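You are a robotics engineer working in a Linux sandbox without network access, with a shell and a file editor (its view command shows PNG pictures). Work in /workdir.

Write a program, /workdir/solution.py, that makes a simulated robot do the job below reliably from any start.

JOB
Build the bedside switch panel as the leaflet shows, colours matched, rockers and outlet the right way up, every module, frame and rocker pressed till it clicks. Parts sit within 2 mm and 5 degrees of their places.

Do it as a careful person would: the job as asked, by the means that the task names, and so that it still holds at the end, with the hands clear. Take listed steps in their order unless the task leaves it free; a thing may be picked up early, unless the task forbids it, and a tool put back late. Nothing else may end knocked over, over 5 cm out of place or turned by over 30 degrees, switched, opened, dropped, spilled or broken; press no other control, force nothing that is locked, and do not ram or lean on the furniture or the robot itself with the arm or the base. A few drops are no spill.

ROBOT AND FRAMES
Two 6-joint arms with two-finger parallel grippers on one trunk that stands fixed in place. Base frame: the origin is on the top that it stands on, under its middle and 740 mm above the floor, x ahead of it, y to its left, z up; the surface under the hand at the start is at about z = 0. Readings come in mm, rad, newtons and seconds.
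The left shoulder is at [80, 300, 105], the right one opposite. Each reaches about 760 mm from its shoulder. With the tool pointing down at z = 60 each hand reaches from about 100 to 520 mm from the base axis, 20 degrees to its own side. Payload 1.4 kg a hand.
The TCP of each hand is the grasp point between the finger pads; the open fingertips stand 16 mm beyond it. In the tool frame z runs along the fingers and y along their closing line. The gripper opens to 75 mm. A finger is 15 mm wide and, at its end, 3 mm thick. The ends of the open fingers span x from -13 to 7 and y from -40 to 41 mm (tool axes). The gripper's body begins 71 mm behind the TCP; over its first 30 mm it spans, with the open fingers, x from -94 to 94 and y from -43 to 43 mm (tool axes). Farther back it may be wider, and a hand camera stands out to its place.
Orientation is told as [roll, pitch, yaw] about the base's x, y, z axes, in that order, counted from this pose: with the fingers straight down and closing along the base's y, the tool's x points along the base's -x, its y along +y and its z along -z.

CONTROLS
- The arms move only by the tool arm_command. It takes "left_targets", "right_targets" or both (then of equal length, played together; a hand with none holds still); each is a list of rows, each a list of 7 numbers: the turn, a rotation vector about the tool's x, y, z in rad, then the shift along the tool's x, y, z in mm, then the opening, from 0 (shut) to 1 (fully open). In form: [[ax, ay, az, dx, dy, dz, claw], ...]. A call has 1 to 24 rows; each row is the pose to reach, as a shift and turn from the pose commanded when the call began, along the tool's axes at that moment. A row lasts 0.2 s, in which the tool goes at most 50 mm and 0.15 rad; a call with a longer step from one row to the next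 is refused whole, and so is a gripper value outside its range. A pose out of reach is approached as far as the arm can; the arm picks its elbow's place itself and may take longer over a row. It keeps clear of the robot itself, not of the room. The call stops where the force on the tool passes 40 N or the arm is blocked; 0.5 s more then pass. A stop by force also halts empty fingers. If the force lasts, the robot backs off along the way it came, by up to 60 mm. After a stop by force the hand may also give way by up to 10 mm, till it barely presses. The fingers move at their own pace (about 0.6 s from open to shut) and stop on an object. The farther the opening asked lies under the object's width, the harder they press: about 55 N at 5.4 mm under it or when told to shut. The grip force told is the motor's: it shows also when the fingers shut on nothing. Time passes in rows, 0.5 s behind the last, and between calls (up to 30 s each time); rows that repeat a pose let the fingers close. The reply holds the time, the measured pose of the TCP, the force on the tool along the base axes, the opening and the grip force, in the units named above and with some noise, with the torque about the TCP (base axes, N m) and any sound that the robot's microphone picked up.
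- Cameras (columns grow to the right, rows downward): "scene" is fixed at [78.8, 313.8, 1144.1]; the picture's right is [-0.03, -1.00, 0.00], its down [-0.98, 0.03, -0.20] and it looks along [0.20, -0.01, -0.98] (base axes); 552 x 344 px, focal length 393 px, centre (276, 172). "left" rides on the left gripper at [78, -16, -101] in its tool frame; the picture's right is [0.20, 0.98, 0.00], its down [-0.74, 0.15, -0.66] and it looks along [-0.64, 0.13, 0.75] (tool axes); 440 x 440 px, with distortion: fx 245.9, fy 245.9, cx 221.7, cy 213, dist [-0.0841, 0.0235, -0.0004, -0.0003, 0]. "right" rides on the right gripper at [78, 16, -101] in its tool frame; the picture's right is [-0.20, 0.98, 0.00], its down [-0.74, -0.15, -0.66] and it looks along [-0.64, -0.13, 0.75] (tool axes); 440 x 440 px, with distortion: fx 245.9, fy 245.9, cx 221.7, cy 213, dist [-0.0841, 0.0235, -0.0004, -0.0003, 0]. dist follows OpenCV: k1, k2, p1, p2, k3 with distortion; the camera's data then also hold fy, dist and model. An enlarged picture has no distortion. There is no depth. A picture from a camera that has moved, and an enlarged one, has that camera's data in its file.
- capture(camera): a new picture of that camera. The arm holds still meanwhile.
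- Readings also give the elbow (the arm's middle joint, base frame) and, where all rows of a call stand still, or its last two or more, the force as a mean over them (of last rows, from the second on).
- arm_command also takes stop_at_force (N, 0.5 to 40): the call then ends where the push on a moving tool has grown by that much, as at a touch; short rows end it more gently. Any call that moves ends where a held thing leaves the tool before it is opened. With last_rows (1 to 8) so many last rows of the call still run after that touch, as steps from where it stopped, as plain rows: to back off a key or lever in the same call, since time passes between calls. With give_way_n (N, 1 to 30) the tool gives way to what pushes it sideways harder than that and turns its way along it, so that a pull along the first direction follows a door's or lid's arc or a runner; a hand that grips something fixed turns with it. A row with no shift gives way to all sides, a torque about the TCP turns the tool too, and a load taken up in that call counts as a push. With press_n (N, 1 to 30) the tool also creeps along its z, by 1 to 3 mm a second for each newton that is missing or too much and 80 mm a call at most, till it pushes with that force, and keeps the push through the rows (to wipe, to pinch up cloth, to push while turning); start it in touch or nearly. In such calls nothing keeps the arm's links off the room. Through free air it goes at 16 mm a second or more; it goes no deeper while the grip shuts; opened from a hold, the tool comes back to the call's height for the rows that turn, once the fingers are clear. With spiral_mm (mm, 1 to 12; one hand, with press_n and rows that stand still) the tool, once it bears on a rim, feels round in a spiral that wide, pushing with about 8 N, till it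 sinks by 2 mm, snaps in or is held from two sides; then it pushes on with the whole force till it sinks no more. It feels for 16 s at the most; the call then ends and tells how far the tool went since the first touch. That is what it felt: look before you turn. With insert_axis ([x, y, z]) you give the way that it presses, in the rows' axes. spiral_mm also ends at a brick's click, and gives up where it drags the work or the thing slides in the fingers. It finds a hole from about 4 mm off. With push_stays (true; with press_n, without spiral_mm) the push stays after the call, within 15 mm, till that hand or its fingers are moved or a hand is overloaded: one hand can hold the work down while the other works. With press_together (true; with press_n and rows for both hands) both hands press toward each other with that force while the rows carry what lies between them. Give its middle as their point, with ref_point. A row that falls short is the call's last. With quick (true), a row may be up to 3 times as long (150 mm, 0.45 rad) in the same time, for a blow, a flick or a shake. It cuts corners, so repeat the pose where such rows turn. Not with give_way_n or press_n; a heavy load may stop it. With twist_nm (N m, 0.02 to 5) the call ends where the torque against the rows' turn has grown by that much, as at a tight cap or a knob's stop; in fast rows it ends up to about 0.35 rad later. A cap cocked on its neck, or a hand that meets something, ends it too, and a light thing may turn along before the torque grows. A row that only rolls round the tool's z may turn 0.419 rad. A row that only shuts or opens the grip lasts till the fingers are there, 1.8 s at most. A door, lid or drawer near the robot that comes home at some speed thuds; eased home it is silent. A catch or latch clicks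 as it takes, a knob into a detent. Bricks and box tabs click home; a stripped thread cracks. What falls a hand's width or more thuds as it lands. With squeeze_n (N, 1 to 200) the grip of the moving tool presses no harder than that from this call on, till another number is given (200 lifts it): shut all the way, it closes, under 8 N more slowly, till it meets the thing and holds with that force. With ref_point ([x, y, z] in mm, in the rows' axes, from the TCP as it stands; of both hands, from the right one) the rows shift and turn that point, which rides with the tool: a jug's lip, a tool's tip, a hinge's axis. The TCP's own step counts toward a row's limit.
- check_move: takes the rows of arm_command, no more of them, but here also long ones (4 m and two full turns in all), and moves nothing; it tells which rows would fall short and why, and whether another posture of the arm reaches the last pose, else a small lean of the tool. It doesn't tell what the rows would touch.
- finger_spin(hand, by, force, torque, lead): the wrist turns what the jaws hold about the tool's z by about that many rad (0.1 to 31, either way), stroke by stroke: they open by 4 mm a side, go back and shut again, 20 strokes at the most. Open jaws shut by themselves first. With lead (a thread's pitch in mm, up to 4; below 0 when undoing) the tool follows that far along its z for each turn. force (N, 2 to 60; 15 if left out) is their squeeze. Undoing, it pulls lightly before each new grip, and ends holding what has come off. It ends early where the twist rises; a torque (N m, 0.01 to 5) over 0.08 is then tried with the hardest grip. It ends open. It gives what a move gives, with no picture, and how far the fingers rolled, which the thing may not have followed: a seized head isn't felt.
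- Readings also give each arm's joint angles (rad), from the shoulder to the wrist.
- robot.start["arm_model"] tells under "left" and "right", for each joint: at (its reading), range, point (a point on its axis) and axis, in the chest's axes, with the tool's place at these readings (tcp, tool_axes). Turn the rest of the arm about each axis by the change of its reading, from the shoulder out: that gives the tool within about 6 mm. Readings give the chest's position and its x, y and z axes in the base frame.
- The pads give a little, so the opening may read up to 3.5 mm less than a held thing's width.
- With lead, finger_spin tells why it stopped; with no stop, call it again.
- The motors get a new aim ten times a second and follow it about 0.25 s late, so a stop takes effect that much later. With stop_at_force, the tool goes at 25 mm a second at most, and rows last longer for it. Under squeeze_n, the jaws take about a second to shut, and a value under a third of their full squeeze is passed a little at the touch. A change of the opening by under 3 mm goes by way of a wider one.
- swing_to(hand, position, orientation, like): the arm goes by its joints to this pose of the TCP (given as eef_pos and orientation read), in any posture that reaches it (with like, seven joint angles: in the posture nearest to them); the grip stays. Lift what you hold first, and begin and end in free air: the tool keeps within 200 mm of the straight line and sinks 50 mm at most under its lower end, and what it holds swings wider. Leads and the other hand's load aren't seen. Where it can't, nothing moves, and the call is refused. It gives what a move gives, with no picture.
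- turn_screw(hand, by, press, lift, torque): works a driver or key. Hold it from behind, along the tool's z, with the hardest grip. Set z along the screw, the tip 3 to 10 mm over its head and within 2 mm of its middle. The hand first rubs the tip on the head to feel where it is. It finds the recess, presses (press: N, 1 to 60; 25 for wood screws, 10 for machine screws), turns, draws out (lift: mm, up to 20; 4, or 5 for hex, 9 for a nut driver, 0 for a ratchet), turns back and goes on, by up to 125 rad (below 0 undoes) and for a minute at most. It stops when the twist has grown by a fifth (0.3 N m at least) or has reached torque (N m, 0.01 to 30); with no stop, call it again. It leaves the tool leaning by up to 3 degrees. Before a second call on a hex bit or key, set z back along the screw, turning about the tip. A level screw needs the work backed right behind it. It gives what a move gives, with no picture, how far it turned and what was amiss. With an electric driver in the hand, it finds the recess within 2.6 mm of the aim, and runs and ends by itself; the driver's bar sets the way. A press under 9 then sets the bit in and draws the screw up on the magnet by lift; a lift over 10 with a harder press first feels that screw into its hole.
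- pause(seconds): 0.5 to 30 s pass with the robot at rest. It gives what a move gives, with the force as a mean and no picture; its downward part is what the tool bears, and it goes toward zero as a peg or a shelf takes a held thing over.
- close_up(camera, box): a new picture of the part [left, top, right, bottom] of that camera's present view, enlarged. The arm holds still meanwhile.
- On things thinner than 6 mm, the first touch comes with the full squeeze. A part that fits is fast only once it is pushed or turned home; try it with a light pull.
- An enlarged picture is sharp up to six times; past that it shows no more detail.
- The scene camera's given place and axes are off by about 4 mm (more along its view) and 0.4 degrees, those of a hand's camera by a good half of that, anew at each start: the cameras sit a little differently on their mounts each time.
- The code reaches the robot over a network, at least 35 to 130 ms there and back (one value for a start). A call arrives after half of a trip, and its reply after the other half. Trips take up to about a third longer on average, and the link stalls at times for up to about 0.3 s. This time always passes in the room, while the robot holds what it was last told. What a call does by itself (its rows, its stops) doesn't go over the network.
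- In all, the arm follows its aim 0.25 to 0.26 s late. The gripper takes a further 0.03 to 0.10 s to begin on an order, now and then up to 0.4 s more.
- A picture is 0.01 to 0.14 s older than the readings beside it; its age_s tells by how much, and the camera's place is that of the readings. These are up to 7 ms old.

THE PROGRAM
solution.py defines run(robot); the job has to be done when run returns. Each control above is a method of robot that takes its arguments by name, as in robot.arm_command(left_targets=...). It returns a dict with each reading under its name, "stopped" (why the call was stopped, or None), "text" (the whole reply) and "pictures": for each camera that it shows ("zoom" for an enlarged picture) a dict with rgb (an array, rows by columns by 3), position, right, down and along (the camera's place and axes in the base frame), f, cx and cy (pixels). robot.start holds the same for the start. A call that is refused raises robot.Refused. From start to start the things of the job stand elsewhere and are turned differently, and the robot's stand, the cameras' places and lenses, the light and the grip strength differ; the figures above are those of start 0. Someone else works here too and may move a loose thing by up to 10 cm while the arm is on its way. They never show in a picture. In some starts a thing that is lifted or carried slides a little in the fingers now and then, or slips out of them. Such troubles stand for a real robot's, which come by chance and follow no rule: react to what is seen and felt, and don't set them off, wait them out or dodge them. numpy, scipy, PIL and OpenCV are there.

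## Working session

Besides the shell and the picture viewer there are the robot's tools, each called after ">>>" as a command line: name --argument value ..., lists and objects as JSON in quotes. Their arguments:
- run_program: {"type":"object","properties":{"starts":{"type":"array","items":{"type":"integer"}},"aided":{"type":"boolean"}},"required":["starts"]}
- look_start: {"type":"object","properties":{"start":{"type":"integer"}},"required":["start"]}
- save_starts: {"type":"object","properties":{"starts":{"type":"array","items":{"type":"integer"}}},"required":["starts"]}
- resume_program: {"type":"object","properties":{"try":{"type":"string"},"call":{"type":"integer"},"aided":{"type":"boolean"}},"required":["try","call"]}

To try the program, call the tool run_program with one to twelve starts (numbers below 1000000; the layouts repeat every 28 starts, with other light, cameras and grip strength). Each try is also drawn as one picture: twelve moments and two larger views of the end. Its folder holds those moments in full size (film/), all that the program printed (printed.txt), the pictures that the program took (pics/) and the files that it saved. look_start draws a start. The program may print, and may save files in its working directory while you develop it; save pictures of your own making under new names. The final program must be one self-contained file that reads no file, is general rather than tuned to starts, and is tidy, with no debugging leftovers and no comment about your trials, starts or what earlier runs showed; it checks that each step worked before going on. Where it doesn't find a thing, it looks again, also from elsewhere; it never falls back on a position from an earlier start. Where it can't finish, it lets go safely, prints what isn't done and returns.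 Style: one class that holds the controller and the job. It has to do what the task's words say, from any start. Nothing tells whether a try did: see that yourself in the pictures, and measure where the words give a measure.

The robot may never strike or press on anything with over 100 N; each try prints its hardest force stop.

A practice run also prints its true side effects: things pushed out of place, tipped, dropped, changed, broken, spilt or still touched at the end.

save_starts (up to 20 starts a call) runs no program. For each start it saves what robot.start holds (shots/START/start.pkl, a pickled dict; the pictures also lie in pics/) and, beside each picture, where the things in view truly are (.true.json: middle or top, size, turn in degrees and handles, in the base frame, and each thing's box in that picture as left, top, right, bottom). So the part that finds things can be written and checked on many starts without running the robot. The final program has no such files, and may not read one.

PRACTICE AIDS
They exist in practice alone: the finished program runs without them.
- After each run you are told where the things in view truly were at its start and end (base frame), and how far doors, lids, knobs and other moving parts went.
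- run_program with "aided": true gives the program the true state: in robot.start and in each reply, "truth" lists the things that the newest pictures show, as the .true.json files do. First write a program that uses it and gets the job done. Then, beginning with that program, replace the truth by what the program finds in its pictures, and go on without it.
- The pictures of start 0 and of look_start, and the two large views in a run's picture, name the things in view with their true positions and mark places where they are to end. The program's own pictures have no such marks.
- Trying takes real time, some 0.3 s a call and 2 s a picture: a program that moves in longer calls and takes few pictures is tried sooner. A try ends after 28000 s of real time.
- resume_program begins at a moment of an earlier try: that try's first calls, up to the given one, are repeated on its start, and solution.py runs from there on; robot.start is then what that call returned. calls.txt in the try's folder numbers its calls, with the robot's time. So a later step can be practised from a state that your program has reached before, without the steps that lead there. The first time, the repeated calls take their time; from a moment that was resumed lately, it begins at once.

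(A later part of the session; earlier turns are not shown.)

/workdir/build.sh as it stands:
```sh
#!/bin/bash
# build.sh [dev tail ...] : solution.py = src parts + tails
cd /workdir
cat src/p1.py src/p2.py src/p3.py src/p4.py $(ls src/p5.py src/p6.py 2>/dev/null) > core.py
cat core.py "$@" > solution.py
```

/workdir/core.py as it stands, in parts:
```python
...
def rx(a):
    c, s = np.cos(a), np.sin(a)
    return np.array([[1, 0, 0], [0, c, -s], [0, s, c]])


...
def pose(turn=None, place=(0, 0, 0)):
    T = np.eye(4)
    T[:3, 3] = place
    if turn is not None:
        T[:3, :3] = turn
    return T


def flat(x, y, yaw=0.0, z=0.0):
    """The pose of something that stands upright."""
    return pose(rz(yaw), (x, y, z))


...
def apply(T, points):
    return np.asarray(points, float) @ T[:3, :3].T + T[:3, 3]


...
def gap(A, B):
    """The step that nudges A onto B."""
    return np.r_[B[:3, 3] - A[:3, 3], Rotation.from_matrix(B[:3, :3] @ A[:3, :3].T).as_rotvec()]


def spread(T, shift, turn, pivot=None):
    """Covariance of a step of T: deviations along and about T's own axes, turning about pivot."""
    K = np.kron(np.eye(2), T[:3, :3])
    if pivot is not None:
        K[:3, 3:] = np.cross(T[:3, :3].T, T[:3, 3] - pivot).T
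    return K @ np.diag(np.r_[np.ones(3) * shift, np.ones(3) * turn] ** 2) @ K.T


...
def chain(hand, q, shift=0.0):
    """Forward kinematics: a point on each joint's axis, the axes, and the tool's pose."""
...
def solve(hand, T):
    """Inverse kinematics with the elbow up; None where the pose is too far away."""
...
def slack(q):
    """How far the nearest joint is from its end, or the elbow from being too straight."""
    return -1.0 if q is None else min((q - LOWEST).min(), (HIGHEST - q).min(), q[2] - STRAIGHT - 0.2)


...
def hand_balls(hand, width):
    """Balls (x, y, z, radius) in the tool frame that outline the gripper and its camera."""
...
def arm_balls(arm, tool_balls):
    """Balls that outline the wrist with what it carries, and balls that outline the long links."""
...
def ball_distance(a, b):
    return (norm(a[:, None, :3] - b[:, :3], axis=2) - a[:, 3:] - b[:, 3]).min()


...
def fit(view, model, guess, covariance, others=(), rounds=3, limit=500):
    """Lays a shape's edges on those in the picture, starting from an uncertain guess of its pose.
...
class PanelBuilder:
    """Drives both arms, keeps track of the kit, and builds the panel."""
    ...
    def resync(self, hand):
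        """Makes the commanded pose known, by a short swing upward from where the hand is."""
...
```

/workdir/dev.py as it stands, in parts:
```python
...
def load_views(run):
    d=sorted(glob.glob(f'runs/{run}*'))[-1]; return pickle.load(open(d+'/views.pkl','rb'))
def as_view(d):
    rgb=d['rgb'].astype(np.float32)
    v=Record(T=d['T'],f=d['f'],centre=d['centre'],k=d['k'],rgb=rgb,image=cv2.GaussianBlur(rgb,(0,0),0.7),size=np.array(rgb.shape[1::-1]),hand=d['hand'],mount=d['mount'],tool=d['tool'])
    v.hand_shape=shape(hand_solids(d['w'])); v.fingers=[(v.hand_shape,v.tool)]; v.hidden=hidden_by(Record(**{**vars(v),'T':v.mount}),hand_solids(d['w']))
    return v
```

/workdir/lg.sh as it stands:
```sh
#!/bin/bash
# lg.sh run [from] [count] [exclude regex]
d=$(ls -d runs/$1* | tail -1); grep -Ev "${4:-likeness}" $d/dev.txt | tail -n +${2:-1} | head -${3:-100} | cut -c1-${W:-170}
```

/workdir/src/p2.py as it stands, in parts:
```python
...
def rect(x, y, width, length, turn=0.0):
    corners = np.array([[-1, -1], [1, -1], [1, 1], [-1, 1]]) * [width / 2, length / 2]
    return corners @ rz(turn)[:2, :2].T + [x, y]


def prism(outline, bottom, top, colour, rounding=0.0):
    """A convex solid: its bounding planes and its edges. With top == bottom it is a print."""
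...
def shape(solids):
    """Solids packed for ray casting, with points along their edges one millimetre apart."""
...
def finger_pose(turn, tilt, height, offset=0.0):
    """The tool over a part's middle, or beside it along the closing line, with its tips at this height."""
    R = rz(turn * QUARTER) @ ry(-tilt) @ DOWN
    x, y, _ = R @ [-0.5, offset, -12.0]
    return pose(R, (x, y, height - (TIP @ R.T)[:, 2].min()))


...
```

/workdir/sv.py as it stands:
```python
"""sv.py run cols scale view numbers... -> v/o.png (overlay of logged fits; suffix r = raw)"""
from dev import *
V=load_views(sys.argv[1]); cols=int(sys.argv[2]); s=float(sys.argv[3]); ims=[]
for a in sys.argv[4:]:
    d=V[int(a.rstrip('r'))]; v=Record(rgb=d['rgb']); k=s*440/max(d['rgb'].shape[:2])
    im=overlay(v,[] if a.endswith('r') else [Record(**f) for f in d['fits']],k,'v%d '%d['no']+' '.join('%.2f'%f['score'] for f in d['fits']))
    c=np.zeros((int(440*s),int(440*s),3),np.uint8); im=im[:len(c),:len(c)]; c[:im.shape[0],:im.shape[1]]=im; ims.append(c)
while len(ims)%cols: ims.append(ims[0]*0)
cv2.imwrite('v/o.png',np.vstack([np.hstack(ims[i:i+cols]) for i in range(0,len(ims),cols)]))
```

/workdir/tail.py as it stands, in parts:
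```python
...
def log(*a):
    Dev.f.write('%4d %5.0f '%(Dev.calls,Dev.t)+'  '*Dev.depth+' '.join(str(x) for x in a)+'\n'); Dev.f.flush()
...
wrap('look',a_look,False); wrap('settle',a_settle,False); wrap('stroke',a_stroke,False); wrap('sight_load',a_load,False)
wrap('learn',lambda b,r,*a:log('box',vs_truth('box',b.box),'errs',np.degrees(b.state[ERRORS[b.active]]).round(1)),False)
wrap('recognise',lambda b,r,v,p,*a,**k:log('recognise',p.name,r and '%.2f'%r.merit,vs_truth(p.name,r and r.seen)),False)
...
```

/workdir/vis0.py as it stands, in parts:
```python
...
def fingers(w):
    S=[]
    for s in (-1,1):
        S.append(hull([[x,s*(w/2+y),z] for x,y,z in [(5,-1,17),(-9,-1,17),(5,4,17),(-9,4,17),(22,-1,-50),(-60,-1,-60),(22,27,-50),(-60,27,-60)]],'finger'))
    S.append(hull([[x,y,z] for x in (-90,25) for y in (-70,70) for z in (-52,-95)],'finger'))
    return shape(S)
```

```bash
cd /workdir; grep -h "real time" runs/020*/dev.txt; W=140 ./lg.sh 020_start28 1 2000 "likeness|look v|recognise|settled" | awk '/take frame 1/{f=1} f' | head -36;  W=140 ./lg.sh 020_start28 1 2000 "likeness|look v|recognise|settled" | awk '/take red rocker/{f=1} f' | head -36
```

```text
 416  1201 real time 1456
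 698  2144 real time 2984
 341   916 real time 1156
 193   546 take frame 1
 193   546   way left turn 1 tilt 0.0 effort 0.0
 195   557   travelled left [ 0.61  0.68 -0.36 -0.39  0.01  1.14] [447. 510.  44.]
 196   557   fit v61 n1568 score 0.61 len 740 step [-0.9  2.4 -1.4] [ 0.5  0.3 -0.2]
 196   557   note frame 1 1.27 (476 518 0 12deg) err 2.1 -1.2 0.2deg foot 0 tilt 0
 199   570   stroke to h 0.0 F 0.8: at [-0.3  0.3  0.4] [0.1 0.  0.1] force [0.5, 0.3, -0.4] w 38.8
 200   572   grip 0 -> 17.7
 200   572 insert left (-129 0 52)
 201   576   travelled left [ 0.99 -0.16  0.47 -0.38  0.01  0.65] [205. 448. 101.]
 202   576   fit v62 n1568 score 0.59 len 659 step [-0.5  0.5 -0.5] [0.5 0.1 0.1]
 202   576   held off [-0.1  0.2  0.7] [ 0.1 -0.5 -0. ]
 202   576   fit v62 n14466 score 0.67 len 735 step [-0.7  0.  -0.3] [0.2 0.2 0.3]
 202   576   box (252 322 0 -84deg) err 1.8 1.0 0.2deg foot 0 tilt 0 errs [  -0.    -0.5   -1.     5.2   -0.4    2.1    0.1    0.3  994.3  1
 202   576   line_up left (-129 0 52) (252 322 -0)
 204   582     fit v63 n1568 score 0.58 len 665 step [ 0.1 -0.  -0.3] [-0.1  0.  -0. ]
 204   582     held off [-0.   0.1  1. ] [ 0.  -0.4 -0. ]
 204   582     fit v63 n14466 score 0.71 len 675 step [ 0.3 -0.3 -0.5] [ 0.1 -0.  -0.1]
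 205   587   stroke to h 2.0 F 3.0: at [-0.4  0.3  1.4] [ 0.2  0.3 -0. ] force [-0.3, 0.5, 2.3] w 17.7
 206   588   stroke to h 1.4 F 1.0: at [-0.1  0.1  1.7] [0.  0.3 0.1] force [0.1, -0.8, 0.9] w 17.7
 207   590   grip 26.0 -> 25.7
 208   591   stroke to h 18.0 F 0.0: at [ 0.2  0.4 17.6] [-0.1  0.3 -0. ] force [0.5, 0.1, -0.3] w 25.7
 208   591 press frame 1
 211   601   ! arm_command {'heard': 'snap'}
 211   601   stroke to h 0.0 F 22.0: at [-1.4  1.7 -2.5] [ 0.4  0.8 -0.3] force [-1.8, -0.7, 19.3] w 62.7
 212   603   stroke to h 16.0 F 0.0: at [ 0.7  0.8 14.6] [0.1 0.2 0.1] force [1.0, 0.6, -0.3] w 62.5
 212   603 take frame 2
 212   603   way left turn 0 tilt 0.0 effort 0.0
 214   609   travelled left [ 0.1   0.45  0.   -0.52  0.01 -0.24] [413. 346.  48.]
 215   609   fit v64 n1568 score 0.62 len 763 step [ 1.6  8.7 -0.7] [ 0.1 -0.3  0.4]
 215   609   note frame 2 1.32 (417 385 0 -6deg) err 2.0 0.0 -0.7deg foot 0 tilt 0
 217   617   stroke to h 0.0 F 0.8: at [0.7 0.8 1.7] [-0.   0.   0.2] force [0.0, 0.1, -1.0] w 38.6
 218   619   grip 0 -> 17.6
 218   619 insert left (-43 0 52)
 219   622   ! arm_command {'stopped': 'stopped in row 8 (left hand): the held thing left the tool; the commanded pose is now the measured o
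 219   622   raised RuntimeError('the left arm stopped: stopped in row 8 (left hand): the held thing left the tool; the commanded pose is no
 219   622 lose frame 2 [394.49 356.25 119.46]
 299   835 take red rocker
 299   835   way left turn 2 tilt 0.2 effort 1.8
 300   839   travelled left [-1.12  0.17  0.35 -0.75 -0.11 -0.68] [220.  23.  48.]
 301   839   fit v84 n354 score 0.47 len 256 step [0.9 1.6 2.3] [-0.2 -0.1  1. ]
 301   839   note red rocker 1.24 (218 22 0 79deg) err 0.5 -0.9 0.5deg foot 0 tilt 0
 303   847   stroke to h 0.0 F 0.8: at [-0.4  0.   0.7] [ 0.1  0.1 -0. ] force [0.0, -0.1, 0.8] w 63.4
 304   849   grip 0 -> 43.0
 304   849 insert left (-140 0 60)
 306   859   travelled left [ 0.82 -0.18  0.48 -0.49  0.16  0.82] [238. 461. 103.]
 307   859   fit v85 n354 score 0.54 len 225 step [-0.2  1.1 -0.5] [-2.3 -0.3  0.9]
 307   859   held off [-0.6  0.2  0.8] [-0.3  2.3 -0.7]
 307   859   fit v85 n20738 score 0.62 len 1004 step [ 0.2 -0.4 -0.3] [ 0.4 -0.   0.3]
 307   859   box (252 322 0 -84deg) err 1.7 0.9 0.4deg foot 0 tilt 0 errs [  -0.    -0.3   -1.2    5.3   -0.3    2.1    0.1    0.3  977.3  1
 307   859   line_up left (-140 0 60) (252 322 -0)
 310   870     fit v86 n354 score 0.54 len 229 step [-0.3  0.7 -0.4] [ 0.   0.2 -0. ]
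 310   870     held off [-1.1  0.4  1.4] [-0.4  2.3 -0.7]
 310   870     fit v86 n20738 score 0.64 len 854 step [-0.3  0.6 -1.2] [ 0.5  0.1 -0.1]
 312   876     fit v87 n354 score 0.54 len 230 step [-0.1 -0.2  0. ] [0.2 0.2 0.2]
 312   876     held off [-0.9  0.5  1.3] [-0.7  2.1 -0.8]
 312   876     fit v87 n20738 score 0.65 len 868 step [ 0.  -0.3 -0.3] [ 0. -0. -0.]
 313   879   ! arm_command {'heard': 'snap'}
 313   879   stroke to h 0.0 F 3.0: at [-0.3  0.3 -1.5] [0.2 0.4 0. ] force [1.1, -0.3, 0.4] w 43.0
 314   881   stroke to h 0.0 F 1.0: at [-0.4  0.6 -1.4] [0.1 0.3 0.3] force [-0.3, 0.3, 0.8] w 43.0
 315   882   grip 51 -> 51.1
 316   884   stroke to h 18.0 F 0.0: at [ 0.3 -0.1 16.2] [-0.1  0.1  0.2] force [1.0, 0.0, 0.4] w 51.1
 316   884 press red rocker
 319   894   stroke to h 0.0 F 22.0: at [-3.2  2.  -3.3] [ 0.5  1.2 -0.1] force [-0.6, -0.5, 19.1] w 22.1
 320   896   stroke to h 16.0 F 0.0: at [-0.5 -0.2 14.3] [0.  0.4 0. ] force [0.4, 0.2, -0.3] w 22.0
 322   904   stroke to h 0.0 F 30.0: at [-4.8  0.5 -5.4] [ 0.3  2.  -0.3] force [0.2, -0.4, 25.7] w 22.0
 323   906   stroke to h 16.0 F 0.0: at [ 0.  -0.2 14.1] [ 0.   0.2 -0.1] force [-0.2, -0.3, 0.2] w 22.0
 323   906   raised RuntimeError("the red rocker doesn't click")
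 323   906 press red rocker
 326   915   stroke to h 0.0 F 22.0: at [-3.8  2.  -3.4] [ 0.4  1.3 -0.2] force [0.0, -0.8, 18.7] w 22.1
 327   917   stroke to h 16.0 F 0.0: at [-0.1  0.3 14.5] [-0.   0.4  0. ] force [-0.8, 0.1, -0.1] w 22.0
 329   926   stroke to h 0.0 F 30.0: at [-4.8  0.7 -6.2] [ 0.   1.9 -0.2] force [0.3, -0.4, 24.8] w 22.1
 330   928   stroke to h 16.0 F 0.0: at [-0.3 -0.  13.1] [-0.2  0.4 -0.1] force [0.4, 0.6, -0.2] w 22.0
```

```bash
cd /workdir && ls -l --time-style=full-iso runs/020*/dev.txt runs/020*/solution.py runs/019*/dev.txt runs/018*/dev.txt solution.py | cut -c30-; ls runs/020_start55/pics | wc -l; ls runs/020_start55/ runs/020_start55/pics | head -20; sed -n 1,12p runs/020_start55/calls.txt | cut -c1-200; nproc; grep -h "real time" runs/019*/dev.txt
```

```text
91 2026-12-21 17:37:58.005392759 +0000 runs/018_start28/dev.txt
21 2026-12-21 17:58:39.681435552 +0000 runs/019_start28/dev.txt
81 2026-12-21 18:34:16.250914247 +0000 runs/020_start28/dev.txt
77 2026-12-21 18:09:57.328144304 +0000 runs/020_start28/solution.py
09 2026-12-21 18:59:43.626966887 +0000 runs/020_start30/dev.txt
77 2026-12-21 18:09:57.262694036 +0000 runs/020_start30/solution.py
51 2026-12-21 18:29:15.766903891 +0000 runs/020_start55/dev.txt
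77 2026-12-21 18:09:57.001764836 +0000 runs/020_start55/solution.py
77 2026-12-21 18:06:30.197451768 +0000 solution.py
162
runs/020_start55/:
calls.txt
dev.txt
film
film.png
pics
printed.txt
solution.py
views.pkl

runs/020_start55/pics:
000_left.json
000_left.png
000_right.json
000_right.png
000_scene.json
000_scene.png
004_zoom.json
004_zoom.png
006_left.json
1 2.3 s swing_to
2 7.8 s arm_command
3 7.8 s close_up
4 10.2 s arm_command
5 10.2 s capture
6 13.0 s close_up
7 13.7 s close_up
8 15.4 s close_up
9 17.2 s close_up
10 22.1 s close_up
11 22.9 s close_up
12 24.0 s swing_to
2
 338   784 real time 1119
```

```bash
cd /workdir && sed -i "s/'errs',np.degrees(b.state\[ERRORS\[b.active\]\]).round(1))/'errs',np.degrees(b.state[ERRORS[b.active]][:8]).round(1),b.state[ERRORS[b.active]][8:].round())/" tail.py; W=420 ./lg.sh 020_start55 1 2000 "likeness|look v|recognise|settled" | awk '/take green rocker/{f=1} f' | head -14; W=130 ./lg.sh 020_start28 1 2000 "likeness|look v|recognise|settled" | awk '/take frame 3/{f=1} f' | head -26;  W=130 ./lg.sh 020_start30 1 2000 "likeness|look v|recognise|settled" | awk '/take frame 4/{f=1} f' | head -32
```

```text
 321   905 take green rocker
 321   905   way right turn 2 tilt -0.2 effort 5.3
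 322   910   travelled left [ 0.   -0.45  0.12 -0.15  0.    0.  ] [250. 302. 241.]
 323   915   travelled right [ 0.49 -0.37  0.92 -0.41 -0.13  0.93] [ 183. -300.   47.]
 324   915   fit v77 n354 score 0.54 len 242 step [-1.2 -7.2 -1.1] [-0.2  0.1  0.3]
 324   915   note green rocker 1.36 (181 -311 0 -98deg) err -0.8 -1.0 0.1deg foot 0 tilt 0
 325   916   ! arm_command {'right hand out of reach, approached as far as the arm can': "row 1 (row 1: the arm would meet the robot's body; short by 8.0 mm and 0.0 rad)"}
 325   916   raised RuntimeError('the right arm stopped: right hand out of reach, approached as far as the arm can')
 325   916 take green rocker
 325   916   way right turn 2 tilt -0.4 effort 5.9
 325   916   resync right
 326   916     REFUSED swing_to it found no way there; nothing moved
 326   916     raised Refused('it found no way there; nothing moved')
 326   916   raised Refused('it found no way there; nothing moved')
 245   693 take frame 3
 245   693   way left turn 0 tilt 0.0 effort 0.0
 247   701   travelled left [-0.02  0.43  0.03 -0.53  0.01  1.44] [450. 250.  48.]
 248   701   fit v71 n1568 score 0.62 len 764 step [ 2.   0.1 -0.4] [ 0.3  0.3 -0.1]
 248   701   note frame 3 1.32 (418 252 0 83deg) err 1.6 -1.6 -0.1deg foot 0 tilt 0
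 250   709   stroke to h 0.0 F 0.8: at [-0.9  1.4  0.1] [0.2 0.2 0.3] force [-0.9, 0.8, 0.8] w 38.6
 251   710   grip 0 -> 17.9
 251   710 insert left (43 0 52)
 253   718   travelled left [-0.44 -0.39  0.64 -0.31  0.   -1.06] [224. 274. 102.]
 254   718   fit v72 n1568 score 0.42 len 606 step [ 1.7 -0.9 -0.1] [ 0.1 -0.2  0.2]
 254   718   fit v72 n1568 score 0.42 len 606 step [ 1.7 -1.  -0.2] [ 0.1 -0.2  0.3]
 254   718   raised RuntimeError("the frame 3 doesn't show in the hand")
 254   718 insert left (43 0 52)
 255   720   travelled left [-0.44 -0.39  0.64 -0.31  0.   -1.06] [224. 275. 103.]
 256   720   fit v73 n1568 score 0.41 len 604 step [ 1.3 -1.2 -0.4] [ 0.  -0.1  0.2]
 256   720   fit v73 n1568 score 0.41 len 604 step [ 1.4 -1.2 -0.4] [ 0.  -0.2  0.2]
 256   720   raised RuntimeError("the frame 3 doesn't show in the hand")
 256   720 insert left (43 0 52)
 257   723   travelled left [-0.44 -0.39  0.64 -0.31  0.   -1.06] [225. 274. 103.]
 258   723   fit v74 n1568 score 0.41 len 610 step [ 1.7 -0.6 -0.9] [-0.  -0.2  0.2]
 258   723   fit v74 n1568 score 0.41 len 610 step [ 1.8 -0.7 -1. ] [-0.1 -0.2  0.2]
 258   723   raised RuntimeError("the frame 3 doesn't show in the hand")
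 258   723 insert left (43 0 52)
 259   725   travelled left [-0.44 -0.39  0.64 -0.31  0.   -1.06] [225. 274. 103.]
 260   725   fit v75 n1568 score 0.42 len 609 step [ 1.8 -0.8 -0.4] [ 0.  -0.2  0.1]
 260   725   held off [0.1 1.  0.3] [-0.1  0.2  0.3]
 356  1046 take frame 4
 356  1046   way left turn 0 tilt 0.0 effort 0.0
 357  1052   travelled left [-0.42  0.85 -0.65 -0.22  0.01  0.56] [447. 105.  44.]
 358  1052   fit v108 n1568 score 0.67 len 759 step [-1.5 -3.4 -0.3] [-0.  -0.2 -0.2]
 358  1052   note frame 4 1.32 (443 132 0 5deg) err -1.2 -1.5 0.1deg foot 0 tilt 0
 361  1065   stroke to h 0.0 F 0.8: at [0.2 0.2 0.5] [-0. -0. -0.] force [-0.5, 0.3, -0.3] w 38.2
 362  1066   grip 0 -> 17.9
 362  1066 insert left (129 0 52)
 363  1072   travelled left [-0.62  0.03  0.32 -0.35  0.02 -0.88] [284. 184.  98.]
 364  1072   fit v109 n1568 score 0.43 len 609 step [ 1.7 -0.5 -0.7] [0.5 0.2 0.1]
 364  1072   held off [-1.3  0.6 -2.1] [ 0.1  0.4 -0.1]
 364  1072   fit v109 n19170 score 0.57 len 842 step [-1.2  1.1 -0.4] [-0.1  0.5  0.2]
 364  1072   box (315 314 0 -89deg) err 0.5 0.9 -0.5deg foot 0 tilt 0 errs [   0.1   -0.6   -0.4    1.1   -0.8   -2.6    0.1    0.
 364  1072   line_up left (129 0 52) (314 314 -0)
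 367  1083     fit v110 n1568 score 0.47 len 614 step [ 0.3 -0.1  0.4] [-0.1  0.   0.1]
 367  1083     held off [-1.4  0.9 -2.5] [ 0.1  0.4 -0.2]
 367  1083     fit v110 n19170 score 0.56 len 791 step [ 0.3 -1.1 -0.5] [-0.3  0.4 -0.2]
 370  1094     fit v111 n1568 score 0.47 len 610 step [-0.2 -0.2 -0.3] [-0.   0.1 -0.1]
 370  1094     held off [-1.5  0.7 -2.2] [ 0.2  0.3 -0.1]
 370  1094     fit v111 n19170 score 0.57 len 787 step [-0.4 -0.2 -0.4] [-0.1  0.1 -0.1]
 373  1105     fit v112 n1568 score 0.48 len 606 step [-0.2 -0.   0.1] [ 0.1 -0.  -0. ]
 373  1105     held off [-1.6  0.5 -2.3] [ 0.2  0.4 -0.1]
 373  1105     fit v112 n19170 score 0.56 len 787 step [0.2 0.2 0.3] [-0. -0.  0.]
 375  1111     fit v113 n1568 score 0.47 len 604 step [-0.1 -0.1  0.9] [-0.3  0.3 -0.1]
 375  1111     held off [-1.7  0.4 -3.2] [0.5 0.1 0.1]
 375  1111     fit v113 n19170 score 0.57 len 786 step [ 0.1 -0.1  0. ] [-0.1  0.   0. ]
 376  1116   stroke to h 2.0 F 3.0: at [-0.6 -0.2  8.7] [-0.5 -0.2  0.3] force [0.2, -0.4, 6.8] w 17.9
 377  1118   stroke to h 18.0 F 0.0: at [ 0.4  0.1 17.2] [-0.2 -0.3  0.3] force [-0.4, 0.2, -1.3] w 17.9
 377  1118   line_up left (129 0 52) (314 313 -1)
 380  1128     fit v114 n1568 score 0.47 len 610 step [-0.2  0.5 -0.7] [ 0.3 -0.3  0. ]
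 380  1128     held off [-1.2  0.3 -2.5] [0.2 0.4 0. ]
 380  1128     fit v114 n19170 score 0.56 len 789 step [-0.1  0.6 -0.1] [ 0. -0.  0.]
```

```bash
cd /workdir && export OMP_NUM_THREADS=1; python3 sv.py 020_start28 3 1.4 72 72r 87; cp v/o.png v/a.png; python3 sv.py 020_start30 3 1.4 108 111 111r; python3 -c "
import cv2,numpy as np
cv2.imwrite('v/o.png',np.vstack([cv2.imread('v/a.png'),cv2.imread('v/o.png')]))"
```

```text
(no output)
```

View /workdir/v/o.png

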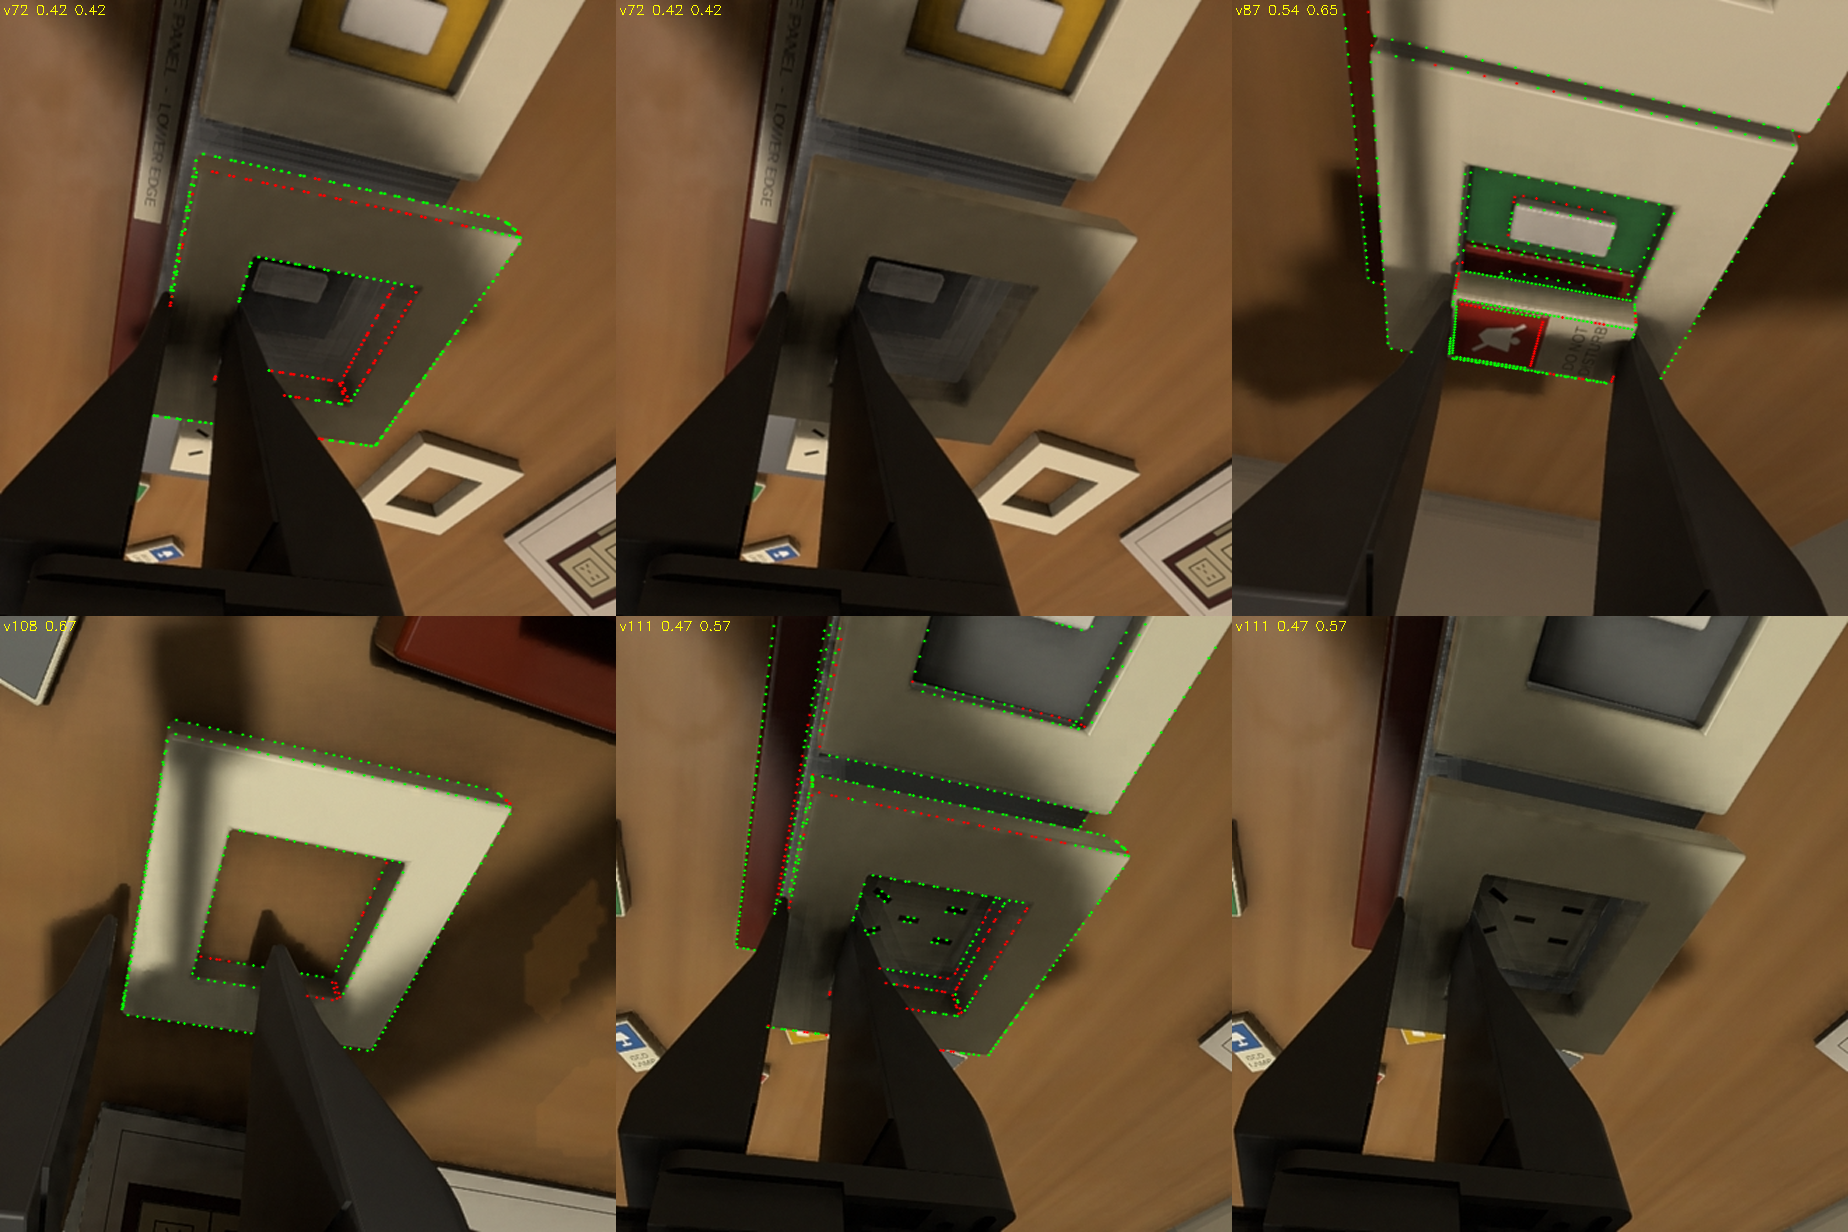

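```bash
cd /workdir && export OMP_NUM_THREADS=1; cat > crop.py <<'EOF'
"""crop.py run:view ... enlarged crop round the first fit, raw over overlay"""
from dev import *
top=[];bot=[]
for a in sys.argv[1:]:
    run,i=a.split(':'); d=load_views(run)[int(i)]; f=d['fits'][0]; P=np.array(f['pixels']); c=(P.min(0)+P.max(0))/2; h=(P.max(0)-P.min(0)).max()/2+10; k=440/(2*h)
    M=np.array([[k,0,220-k*c[0]],[0,k,220-k*c[1]]]); im=cv2.warpAffine(d['rgb'][...,::-1],M,(440,440),flags=cv2.INTER_CUBIC); im=np.clip(im*(220/np.percentile(im,99)),0,255).astype(np.uint8); top.append(im.copy())
    for p,g in zip(P,f['found']): cv2.circle(im,tuple(int(x) for x in (M@np.r_[p,1])*4),4,(0,255,0) if g>.3 else (0,0,255),-1,cv2.LINE_AA,2)
    bot.append(im)
cv2.imwrite('v/o.png',np.vstack([np.hstack(top),np.hstack(bot)]))
EOF
python3 crop.py 020_start28:84 020_start28:87 020_start55:77 020_start55:73; W=120 ./lg.sh 020_start55 1 2000 "likeness|look v|recognise|settled" | awk '/take red rocker/{f=1} f' | grep -E "n354|stroke|heard|held|press" | head -24
```

```text
 273   762   fit v66 n354 score 0.51 len 284 step [-0.1 -9.8 -2.2] [-0.7 -0.2 -0.7]
 275   770   stroke to h 0.0 F 0.8: at [ 1.3 -0.2  1.8] [ 0.  -0.4 -0. ] force [0.2, -0.4, 0.2] w 41.7
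 279   778   fit v67 n354 score 0.56 len 217 step [-1.   1.9 -0.4] [-1.5  0.3 -0.4]
 279   778   held off [-0.8  0.9  1.6] [-0.2  1.6  0.1]
 280   781   stroke to h -2.0 F 3.0: at [0.1 0.  3. ] [ 0.  -0.  -0.2] force [-0.6, 0.4, 5.8] w 20.5
 281   782   stroke to h 0.0 F 0.5: at [ 0.2 -0.4  0.5] [-0.  0.  0.] force [-0.4, -0.4, -0.6] w 20.5
 287   800   fit v68 n354 score 0.08 len 256 step [ 6.5 -1.6 -0.5] [ 0.   0.  -0.8]
 287   800   fit v68 n354 score 0.09 len 256 step [-0.1 -0.   0. ] [-0.   0.5 -0.5]
 294   818   fit v71 n354 score 0.49 len 284 step [ 1.2 -0.8  0.4] [-0.1 -0.1  1.1]
 298   836   fit v72 n354 score 0.51 len 284 step [ 0.2 -5.5  2.2] [-0.2 -0.3 -0. ]
 300   844   stroke to h 0.0 F 0.8: at [-0.6  0.5  1.6] [0.1 0.1 0.2] force [0.6, 0.7, 0.8] w 64.2
 304   853   fit v73 n354 score 0.40 len 225 step [-0.3 -3.3 -1.8] [-2.1  0.4  0. ]
 304   853   fit v73 n354 score 0.42 len 225 step [-1.  -1.8 -0.3] [5.5 1.3 0.3]
 304   853   held off [-0.7 -0.3  0.5] [ 1.1  5.6 -0.2]
 307   864     fit v74 n354 score 0.46 len 223 step [ 0.3 -0.2 -0.3] [ 1.  -0.7  0. ]
 307   864     held off [-0.9 -0.   0.8] [ 0.4  6.6 -0.2]
 310   875     fit v75 n354 score 0.45 len 238 step [-0.5  0.7  0.3] [ 0.2 -0.3  0.3]
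 310   875     held off [-0.3 -0.5  0.4] [ 0.   6.8 -0.5]
 313   886     fit v76 n354 score 0.44 len 239 step [-0.2  0.4  1. ] [-0.6 -0.6  0.3]
 313   886     held off [ 0.  -0.7 -0.6] [-0.5  6.2 -0.8]
 314   889   stroke to h 0.0 F 3.0: at [-1.2  0.4  1.5] [0.1 0.1 0.1] force [-0.3, 0.2, 3.9] w 43.2
 315   891   stroke to h 1.5 F 1.0: at [-1.   0.6  1.8] [0.1 0.  0.1] force [-0.2, -0.1, 0.5] w 43.2
 317   894   stroke to h 18.0 F 0.0: at [ 0.4 -0.5 18.4] [ 0.  -0.1 -0. ] force [2.0, -0.6, 1.7] w 51.0
 317   894 press red rocker
```

View /workdir/v/o.png

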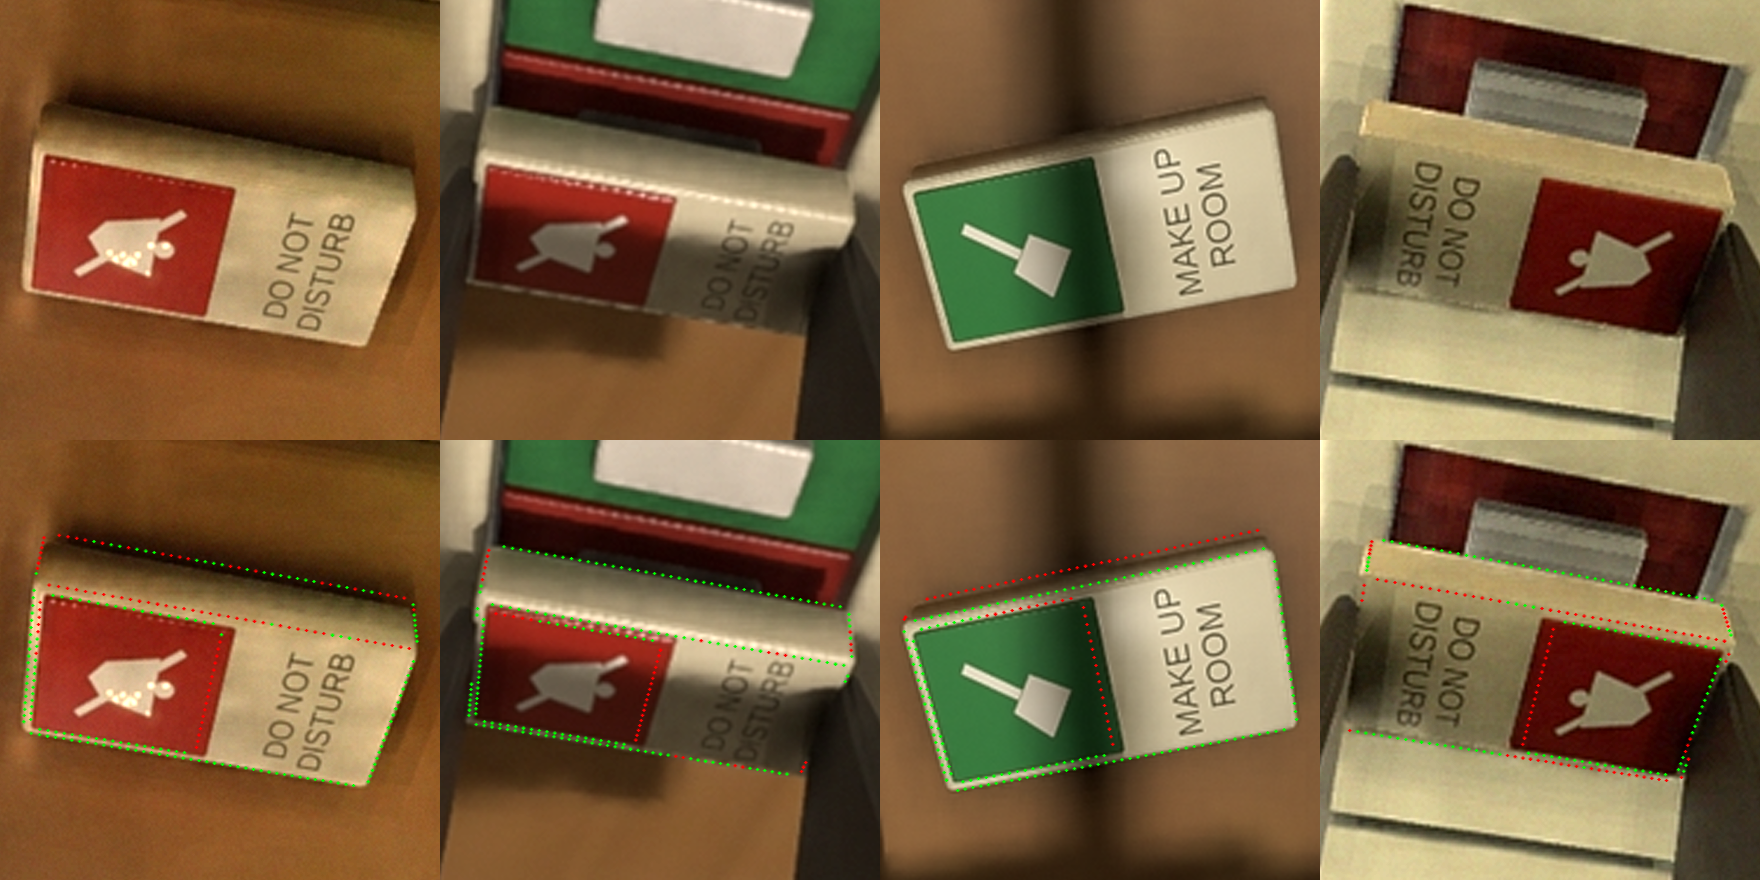

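```bash
cd /workdir && export OMP_NUM_THREADS=1; cat > refine.py <<'EOF'
"""coordinate search of shape dims on logged close-ups"""
from dev import *
def views(runs,n,minf=450,maxd=260,pick=None):
    out=[]
    for run in runs:
        for d in load_views(run):
            fs=[f for f in d['fits'] if f['n']==n and f['score']>.38]
            if fs and norm(fs[-1]['eye'][:3,3]-fs[-1]['T'][:3,3])<maxd:
                f=fs[-1]; v=as_view(d); v.T=f['eye']; v.fingers=[(v.hand_shape,f['tool'])]; v.guess=f['T']; v.d=d; v.run=run
                c=apply(f['T'],[0,0,10]); out.append(v)
    return out
def quality(v,m):
    r=fit(v,m,v.guess,spread(v.guess,1.2,.03),v.fingers,rounds=2,limit=300); return r
def search(V,build,p,steps,rounds=2):
    def total(p):
        rs=[quality(v,build(v,**p)) for v in V]; return np.mean([r.score for r in rs]),rs
    best,rs=total(p); print(best)
    for it in range(rounds):
        for k,st in steps.items():
            xs=np.array([-1,-.5,0,.5,1])*st/(it+1); ys=[total({**p,k:p[k]+x})[0] for x in xs]
            a=np.polyfit(xs,ys,2); p[k]+=np.clip(-a[1]/2/a[0],xs[0],xs[-1]) if a[0]<0 else xs[np.argmax(ys)]
        best,rs=total(p)
        for v,r in zip(V,rs): v.guess=r.T
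        print('%.3f'%best,{k:round(float(x),2) for k,x in p.items()},flush=True)
    return rs
if __name__=='__main__':
    V=views(['020_start28','020_start55'],354); print(len(V))
    def build(v,w,h,y0,y1,pw,rd,lift):
        col='green' if v.d['no']==77 and '55' in v.run else 'red'
        return shape([prism(rect(0,0,w,44),10-h,10,'cream',rd),prism(rect(0,(y0+y1)/2,pw,y1-y0),10,10+lift,col)])
    rs=search(V,build,dict(w=22,h=8.5,y0=-.7,y1=21,pw=20.3,rd=.6,lift=0.),dict(h=1.5,y0=.8,y1=.6,pw=.8,w=.8,rd=.6),3)
    for v,r in zip(V,rs): print(v.d['no'],v.d['load'],'%.2f'%r.score,(gap(inv(finger_pose(0,0,0)),inv(v.fingers[0][1])@r.T)[:3] if 0 else r.T[:3,3]).round(1),np.degrees(np.arccos(r.T[2,2])).round(1))
EOF
time python3 refine.py
```

```text
12
0.49252015318087733
0.568 {'w': 22.32, 'h': 9.68, 'y0': -0.68, 'y1': 20.6, 'pw': 19.5, 'rd': 0.7, 'lift': 0.0}
0.583 {'w': 22.42, 'h': 9.4, 'y0': -0.78, 'y1': 20.58, 'pw': 19.23, 'rd': 0.67, 'lift': 0.0}
0.583 {'w': 22.47, 'h': 9.41, 'y0': -0.78, 'y1': 20.59, 'pw': 19.32, 'rd': 0.64, 'lift': 0.0}
84 None 0.57 [218.5  24.8   3.2] 0.4
85 red rocker 0.67 [237.7 463.   81.3] 3.5
86 red rocker 0.64 [236.5 461.6  70.5] 0.9
87 red rocker 0.69 [236.9 460.2  70.3] 0.4
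66 None 0.67 [ 341.2 -353.2   -5.1] 3.8
67 red rocker 0.72 [170.1   1.8  25. ] 1.4
72 None 0.59 [221.   20.5   3. ] 2.7
73 red rocker 0.38 [297.8 131.5  81.4] 5.4
74 red rocker 0.50 [301.7 133.5  68.7] 3.3
75 red rocker 0.44 [299.8 135.4  71. ] 0.6
76 red rocker 0.48 [301.3 133.2  69.1] 1.7
77 None 0.64 [ 181.3 -311.5   -0.4] 4.0
real	1m15.087s
user	1m14.414s
sys	0m0.259s
```

```bash
cd /workdir
cat > x2.py <<'EOF'


import pickle
def run(robot):
    b = PanelBuilder(robot); rng = np.random.default_rng(int(robot.start['truth'][0]['centre'][0])); out = []
    h = 'right'; b.resync(h); S = inv(chain(h, b.arms[h].command).tool); n = 0
    while n < 150:
        yaw, tilt, z, roll = rng.uniform(-2, 2), rng.uniform(-.6, .7), rng.uniform(4, 90), rng.choice([0, 0, .25, -.25])
        G = flat(0, 0, yaw) @ pose(rx(roll)) @ finger_pose(0, tilt, z)
        Ts = [pose(place=(60 + r, -300, 0)) @ G for r in np.linspace(300, 70, 24)]
        Q = [solve(h, T) for T in Ts]; k = next((i for i, q in enumerate(Q) if slack(q) < .02), 24)
        if k < 8: continue
        n += 1; st = [gap(np.eye(4), S @ T) for T in Ts[:k]]
        try: r = robot.check_move(right_targets=[np.r_[s[3:], s[:3], 0.8].tolist() for s in st])
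        except robot.Refused as e: continue
        out.append((np.array(Q[:k]), {a: c for a, c in r.items() if 'short' in a or 'reach' in a}))
    pickle.dump(out, open('log.pkl', 'wb'))
EOF
./build.sh x2.py
```

```text
(no output)
```

>>> run_program --starts '[27]' --aided true

```text
start 27: the program ran to its end; ended at 15 s after 151 calls; force stops 0; side effects: none; picture: runs/021_start27/film.png
truly, at the start (base frame, mm): switch box middle [306.0, -7.0, 26.0], turned -88.0 degrees; red switch module middle [222.0, 266.0, 18.0], turned -107.0 degrees; do-not-disturb rocker middle [341.0, -352.0, 5.0], turned 96.0 degrees; green switch module middle [518.0, 337.0, 18.0], turned -68.0 degrees; make-up-room rocker middle [182.0, -310.0, 5.0], turned -98.0 degrees; blue switch module middle [446.0, 266.0, 18.0], turned 137.0 degrees; bed lamp rocker middle [174.0, -236.0, 5.0], turned 120.0 degrees; yellow switch module middle [220.0, 335.0, 18.0], turned -145.0 degrees; desk lamp rocker middle [312.0, -250.0, 5.0], turned -127.0 degrees; grey switch module middle [365.0, 244.0, 18.0], turned 101.0 degrees; master rocker middle [434.0, -263.0, 5.0], turned 11.0 degrees; outlet module middle [400.0, 344.0, 18.0], turned 169.0 degrees; cover frame middle [483.0, 170.0, 6.0], turned 176.0 degrees; cover frame middle [437.0, 68.0, 6.0], turned -90.0 degrees; cover frame middle [479.0, -44.0, 6.0], turned -162.0 degrees; cover frame middle [437.0, -162.0, 6.0], turned -90.0 degrees
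truly, at the end (base frame, mm): switch box middle [306.0, -7.0, 26.0], turned -88.0 degrees; red switch module middle [222.0, 266.0, 18.0], turned -107.0 degrees; do-not-disturb rocker middle [341.0, -352.0, 5.0], turned 96.0 degrees; green switch module middle [518.0, 337.0, 18.0], turned -68.0 degrees; make-up-room rocker middle [182.0, -310.0, 5.0], turned -98.0 degrees; blue switch module middle [446.0, 266.0, 18.0], turned 137.0 degrees; bed lamp rocker middle [174.0, -236.0, 5.0], turned 120.0 degrees; yellow switch module middle [220.0, 335.0, 18.0], turned -145.0 degrees; desk lamp rocker middle [312.0, -250.0, 5.0], turned -127.0 degrees; grey switch module middle [365.0, 244.0, 18.0], turned 101.0 degrees; master rocker middle [434.0, -263.0, 5.0], turned 11.0 degrees; outlet module middle [400.0, 344.0, 18.0], turned 169.0 degrees; cover frame middle [483.0, 170.0, 6.0], turned 176.0 degrees; cover frame middle [437.0, 68.0, 6.0], turned -90.0 degrees; cover frame middle [479.0, -44.0, 6.0], turned -162.0 degrees; cover frame middle [437.0, -162.0, 6.0], turned -90.0 degrees
```

```bash
cd /workdir && cat > a.py <<'EOF'
from dev import *
import re
out=pickle.load(open(sorted(glob.glob('runs/021*'))[-1]+'/log.pkl','rb')); print(len(out),str(out[0][1])[:400])
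rows=[]
for Q,r in out:
    txt=str(r); m=re.search(r"row (\d+): the arm would meet",txt)
    D=[]
    for q in Q:
        w,l=arm_balls(chain('right',q),hand_balls('right',60)); d=norm(w[:,None,:3]-l[:,:3],axis=2)-w[:,3:]-l[:,3]; i,j=np.unravel_index(d.argmin(),d.shape); D.append((d.min(),i,j))
    if m: k=int(m.group(1))-1; rows.append((round(D[k][0]),round(D[k-1][0]),len(w)-D[k][1],D[k][2],Q[k].round(2).tolist()))
    elif 'meet' in txt: print(txt[:200])
rows.sort(reverse=True); print(len(rows))
for r in rows[:14]+rows[14::8]: print(*r)
print('free minima',np.sort([min(ball_distance(*arm_balls(chain('right',q),hand_balls('right',60))) for q in Q) for Q,r in out if 'meet' not in str(r)])[:10])
EOF
python3 a.py
```

```text
150 {'right hand would fall short': "row 17, 18, 19, 20, 21, 22, 23, 24 (row 17: the arm would meet the robot's body; short by 11.0 mm and 0.0 rad; no clear posture reaches the last pose from here)"}
136
15 25 10 4 [-0.08, -0.8, 1.02, -0.49, 0.31, 1.51]
13 23 17 4 [0.16, -0.87, 1.06, -0.53, -0.39, -1.36]
13 23 17 4 [-0.1, -0.55, 0.98, -0.45, -0.17, -1.44]
13 23 14 4 [0.39, -0.82, 1.11, -0.49, -0.56, -1.68]
13 22 18 4 [-0.92, -0.51, 1.02, -0.41, 0.53, -0.86]
13 22 17 4 [0.4, -0.6, 0.97, -0.42, -0.54, -1.48]
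13 22 14 4 [-0.69, -0.61, 1.11, -0.58, 0.3, -0.9]
13 22 11 4 [0.43, -0.52, 1.03, -0.5, -0.06, 1.35]
13 21 14 4 [-0.6, -0.53, 1.03, -0.55, 0.26, -0.53]
12 21 17 4 [-0.45, -0.69, 1.04, -0.57, 0.15, -0.65]
12 21 14 4 [-0.72, -0.69, 1.15, -0.56, 0.31, -1.03]
12 21 12 4 [-0.11, -0.75, 1.01, -0.43, 0.31, 1.86]
12 20 14 4 [-0.82, -0.33, 1.06, -0.57, 0.38, -0.48]
10 18 17 4 [-0.83, -0.39, 1.05, -0.54, 0.4, -0.59]
9 18 17 4 [-0.22, -0.88, 1.02, -0.54, -0.05, -0.79]
8 17 10 4 [0.69, -0.48, 0.94, -0.43, -0.32, 0.58]
7 16 10 4 [0.11, -0.59, 1.05, -0.53, 0.16, 1.21]
6 15 11 4 [0.45, -0.58, 0.96, -0.37, -0.07, 1.44]
5 14 12 4 [-0.01, -0.51, 0.96, -0.36, 0.24, 1.94]
4 14 18 4 [-0.7, -0.52, 0.97, -0.36, 0.24, -1.23]
3 12 17 4 [-0.24, -0.59, 0.9, -0.34, -0.07, -1.22]
2 12 18 4 [0.22, -0.56, 0.99, -0.35, -0.38, -1.77]
1 6 4 4 [-0.41, -0.91, 1.15, -0.57, 0.49, 0.95]
0 8 5 5 [0.35, -0.51, 0.84, -0.59, -0.18, 0.32]
-1 2 5 6 [-0.08, -0.76, 0.89, -0.26, -0.04, -0.33]
-3 6 5 4 [-0.32, -0.53, 1.05, -1.0, 0.39, 0.18]
-6 2 5 5 [0.13, -0.01, 0.76, -0.49, -0.05, 0.18]
-9 -2 5 4 [-0.38, -0.46, 0.85, -0.6, 0.4, 0.46]
-15 -10 5 7 [0.03, -0.27, 0.7, -0.17, -0.01, 0.03]
-21 -15 5 6 [-0.03, -0.23, 0.79, -0.29, 0.01, -0.03]
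free minima [-6.3  -4.3  -4.27  1.65  2.    5.13  7.5   9.49 46.21 64.91]
```

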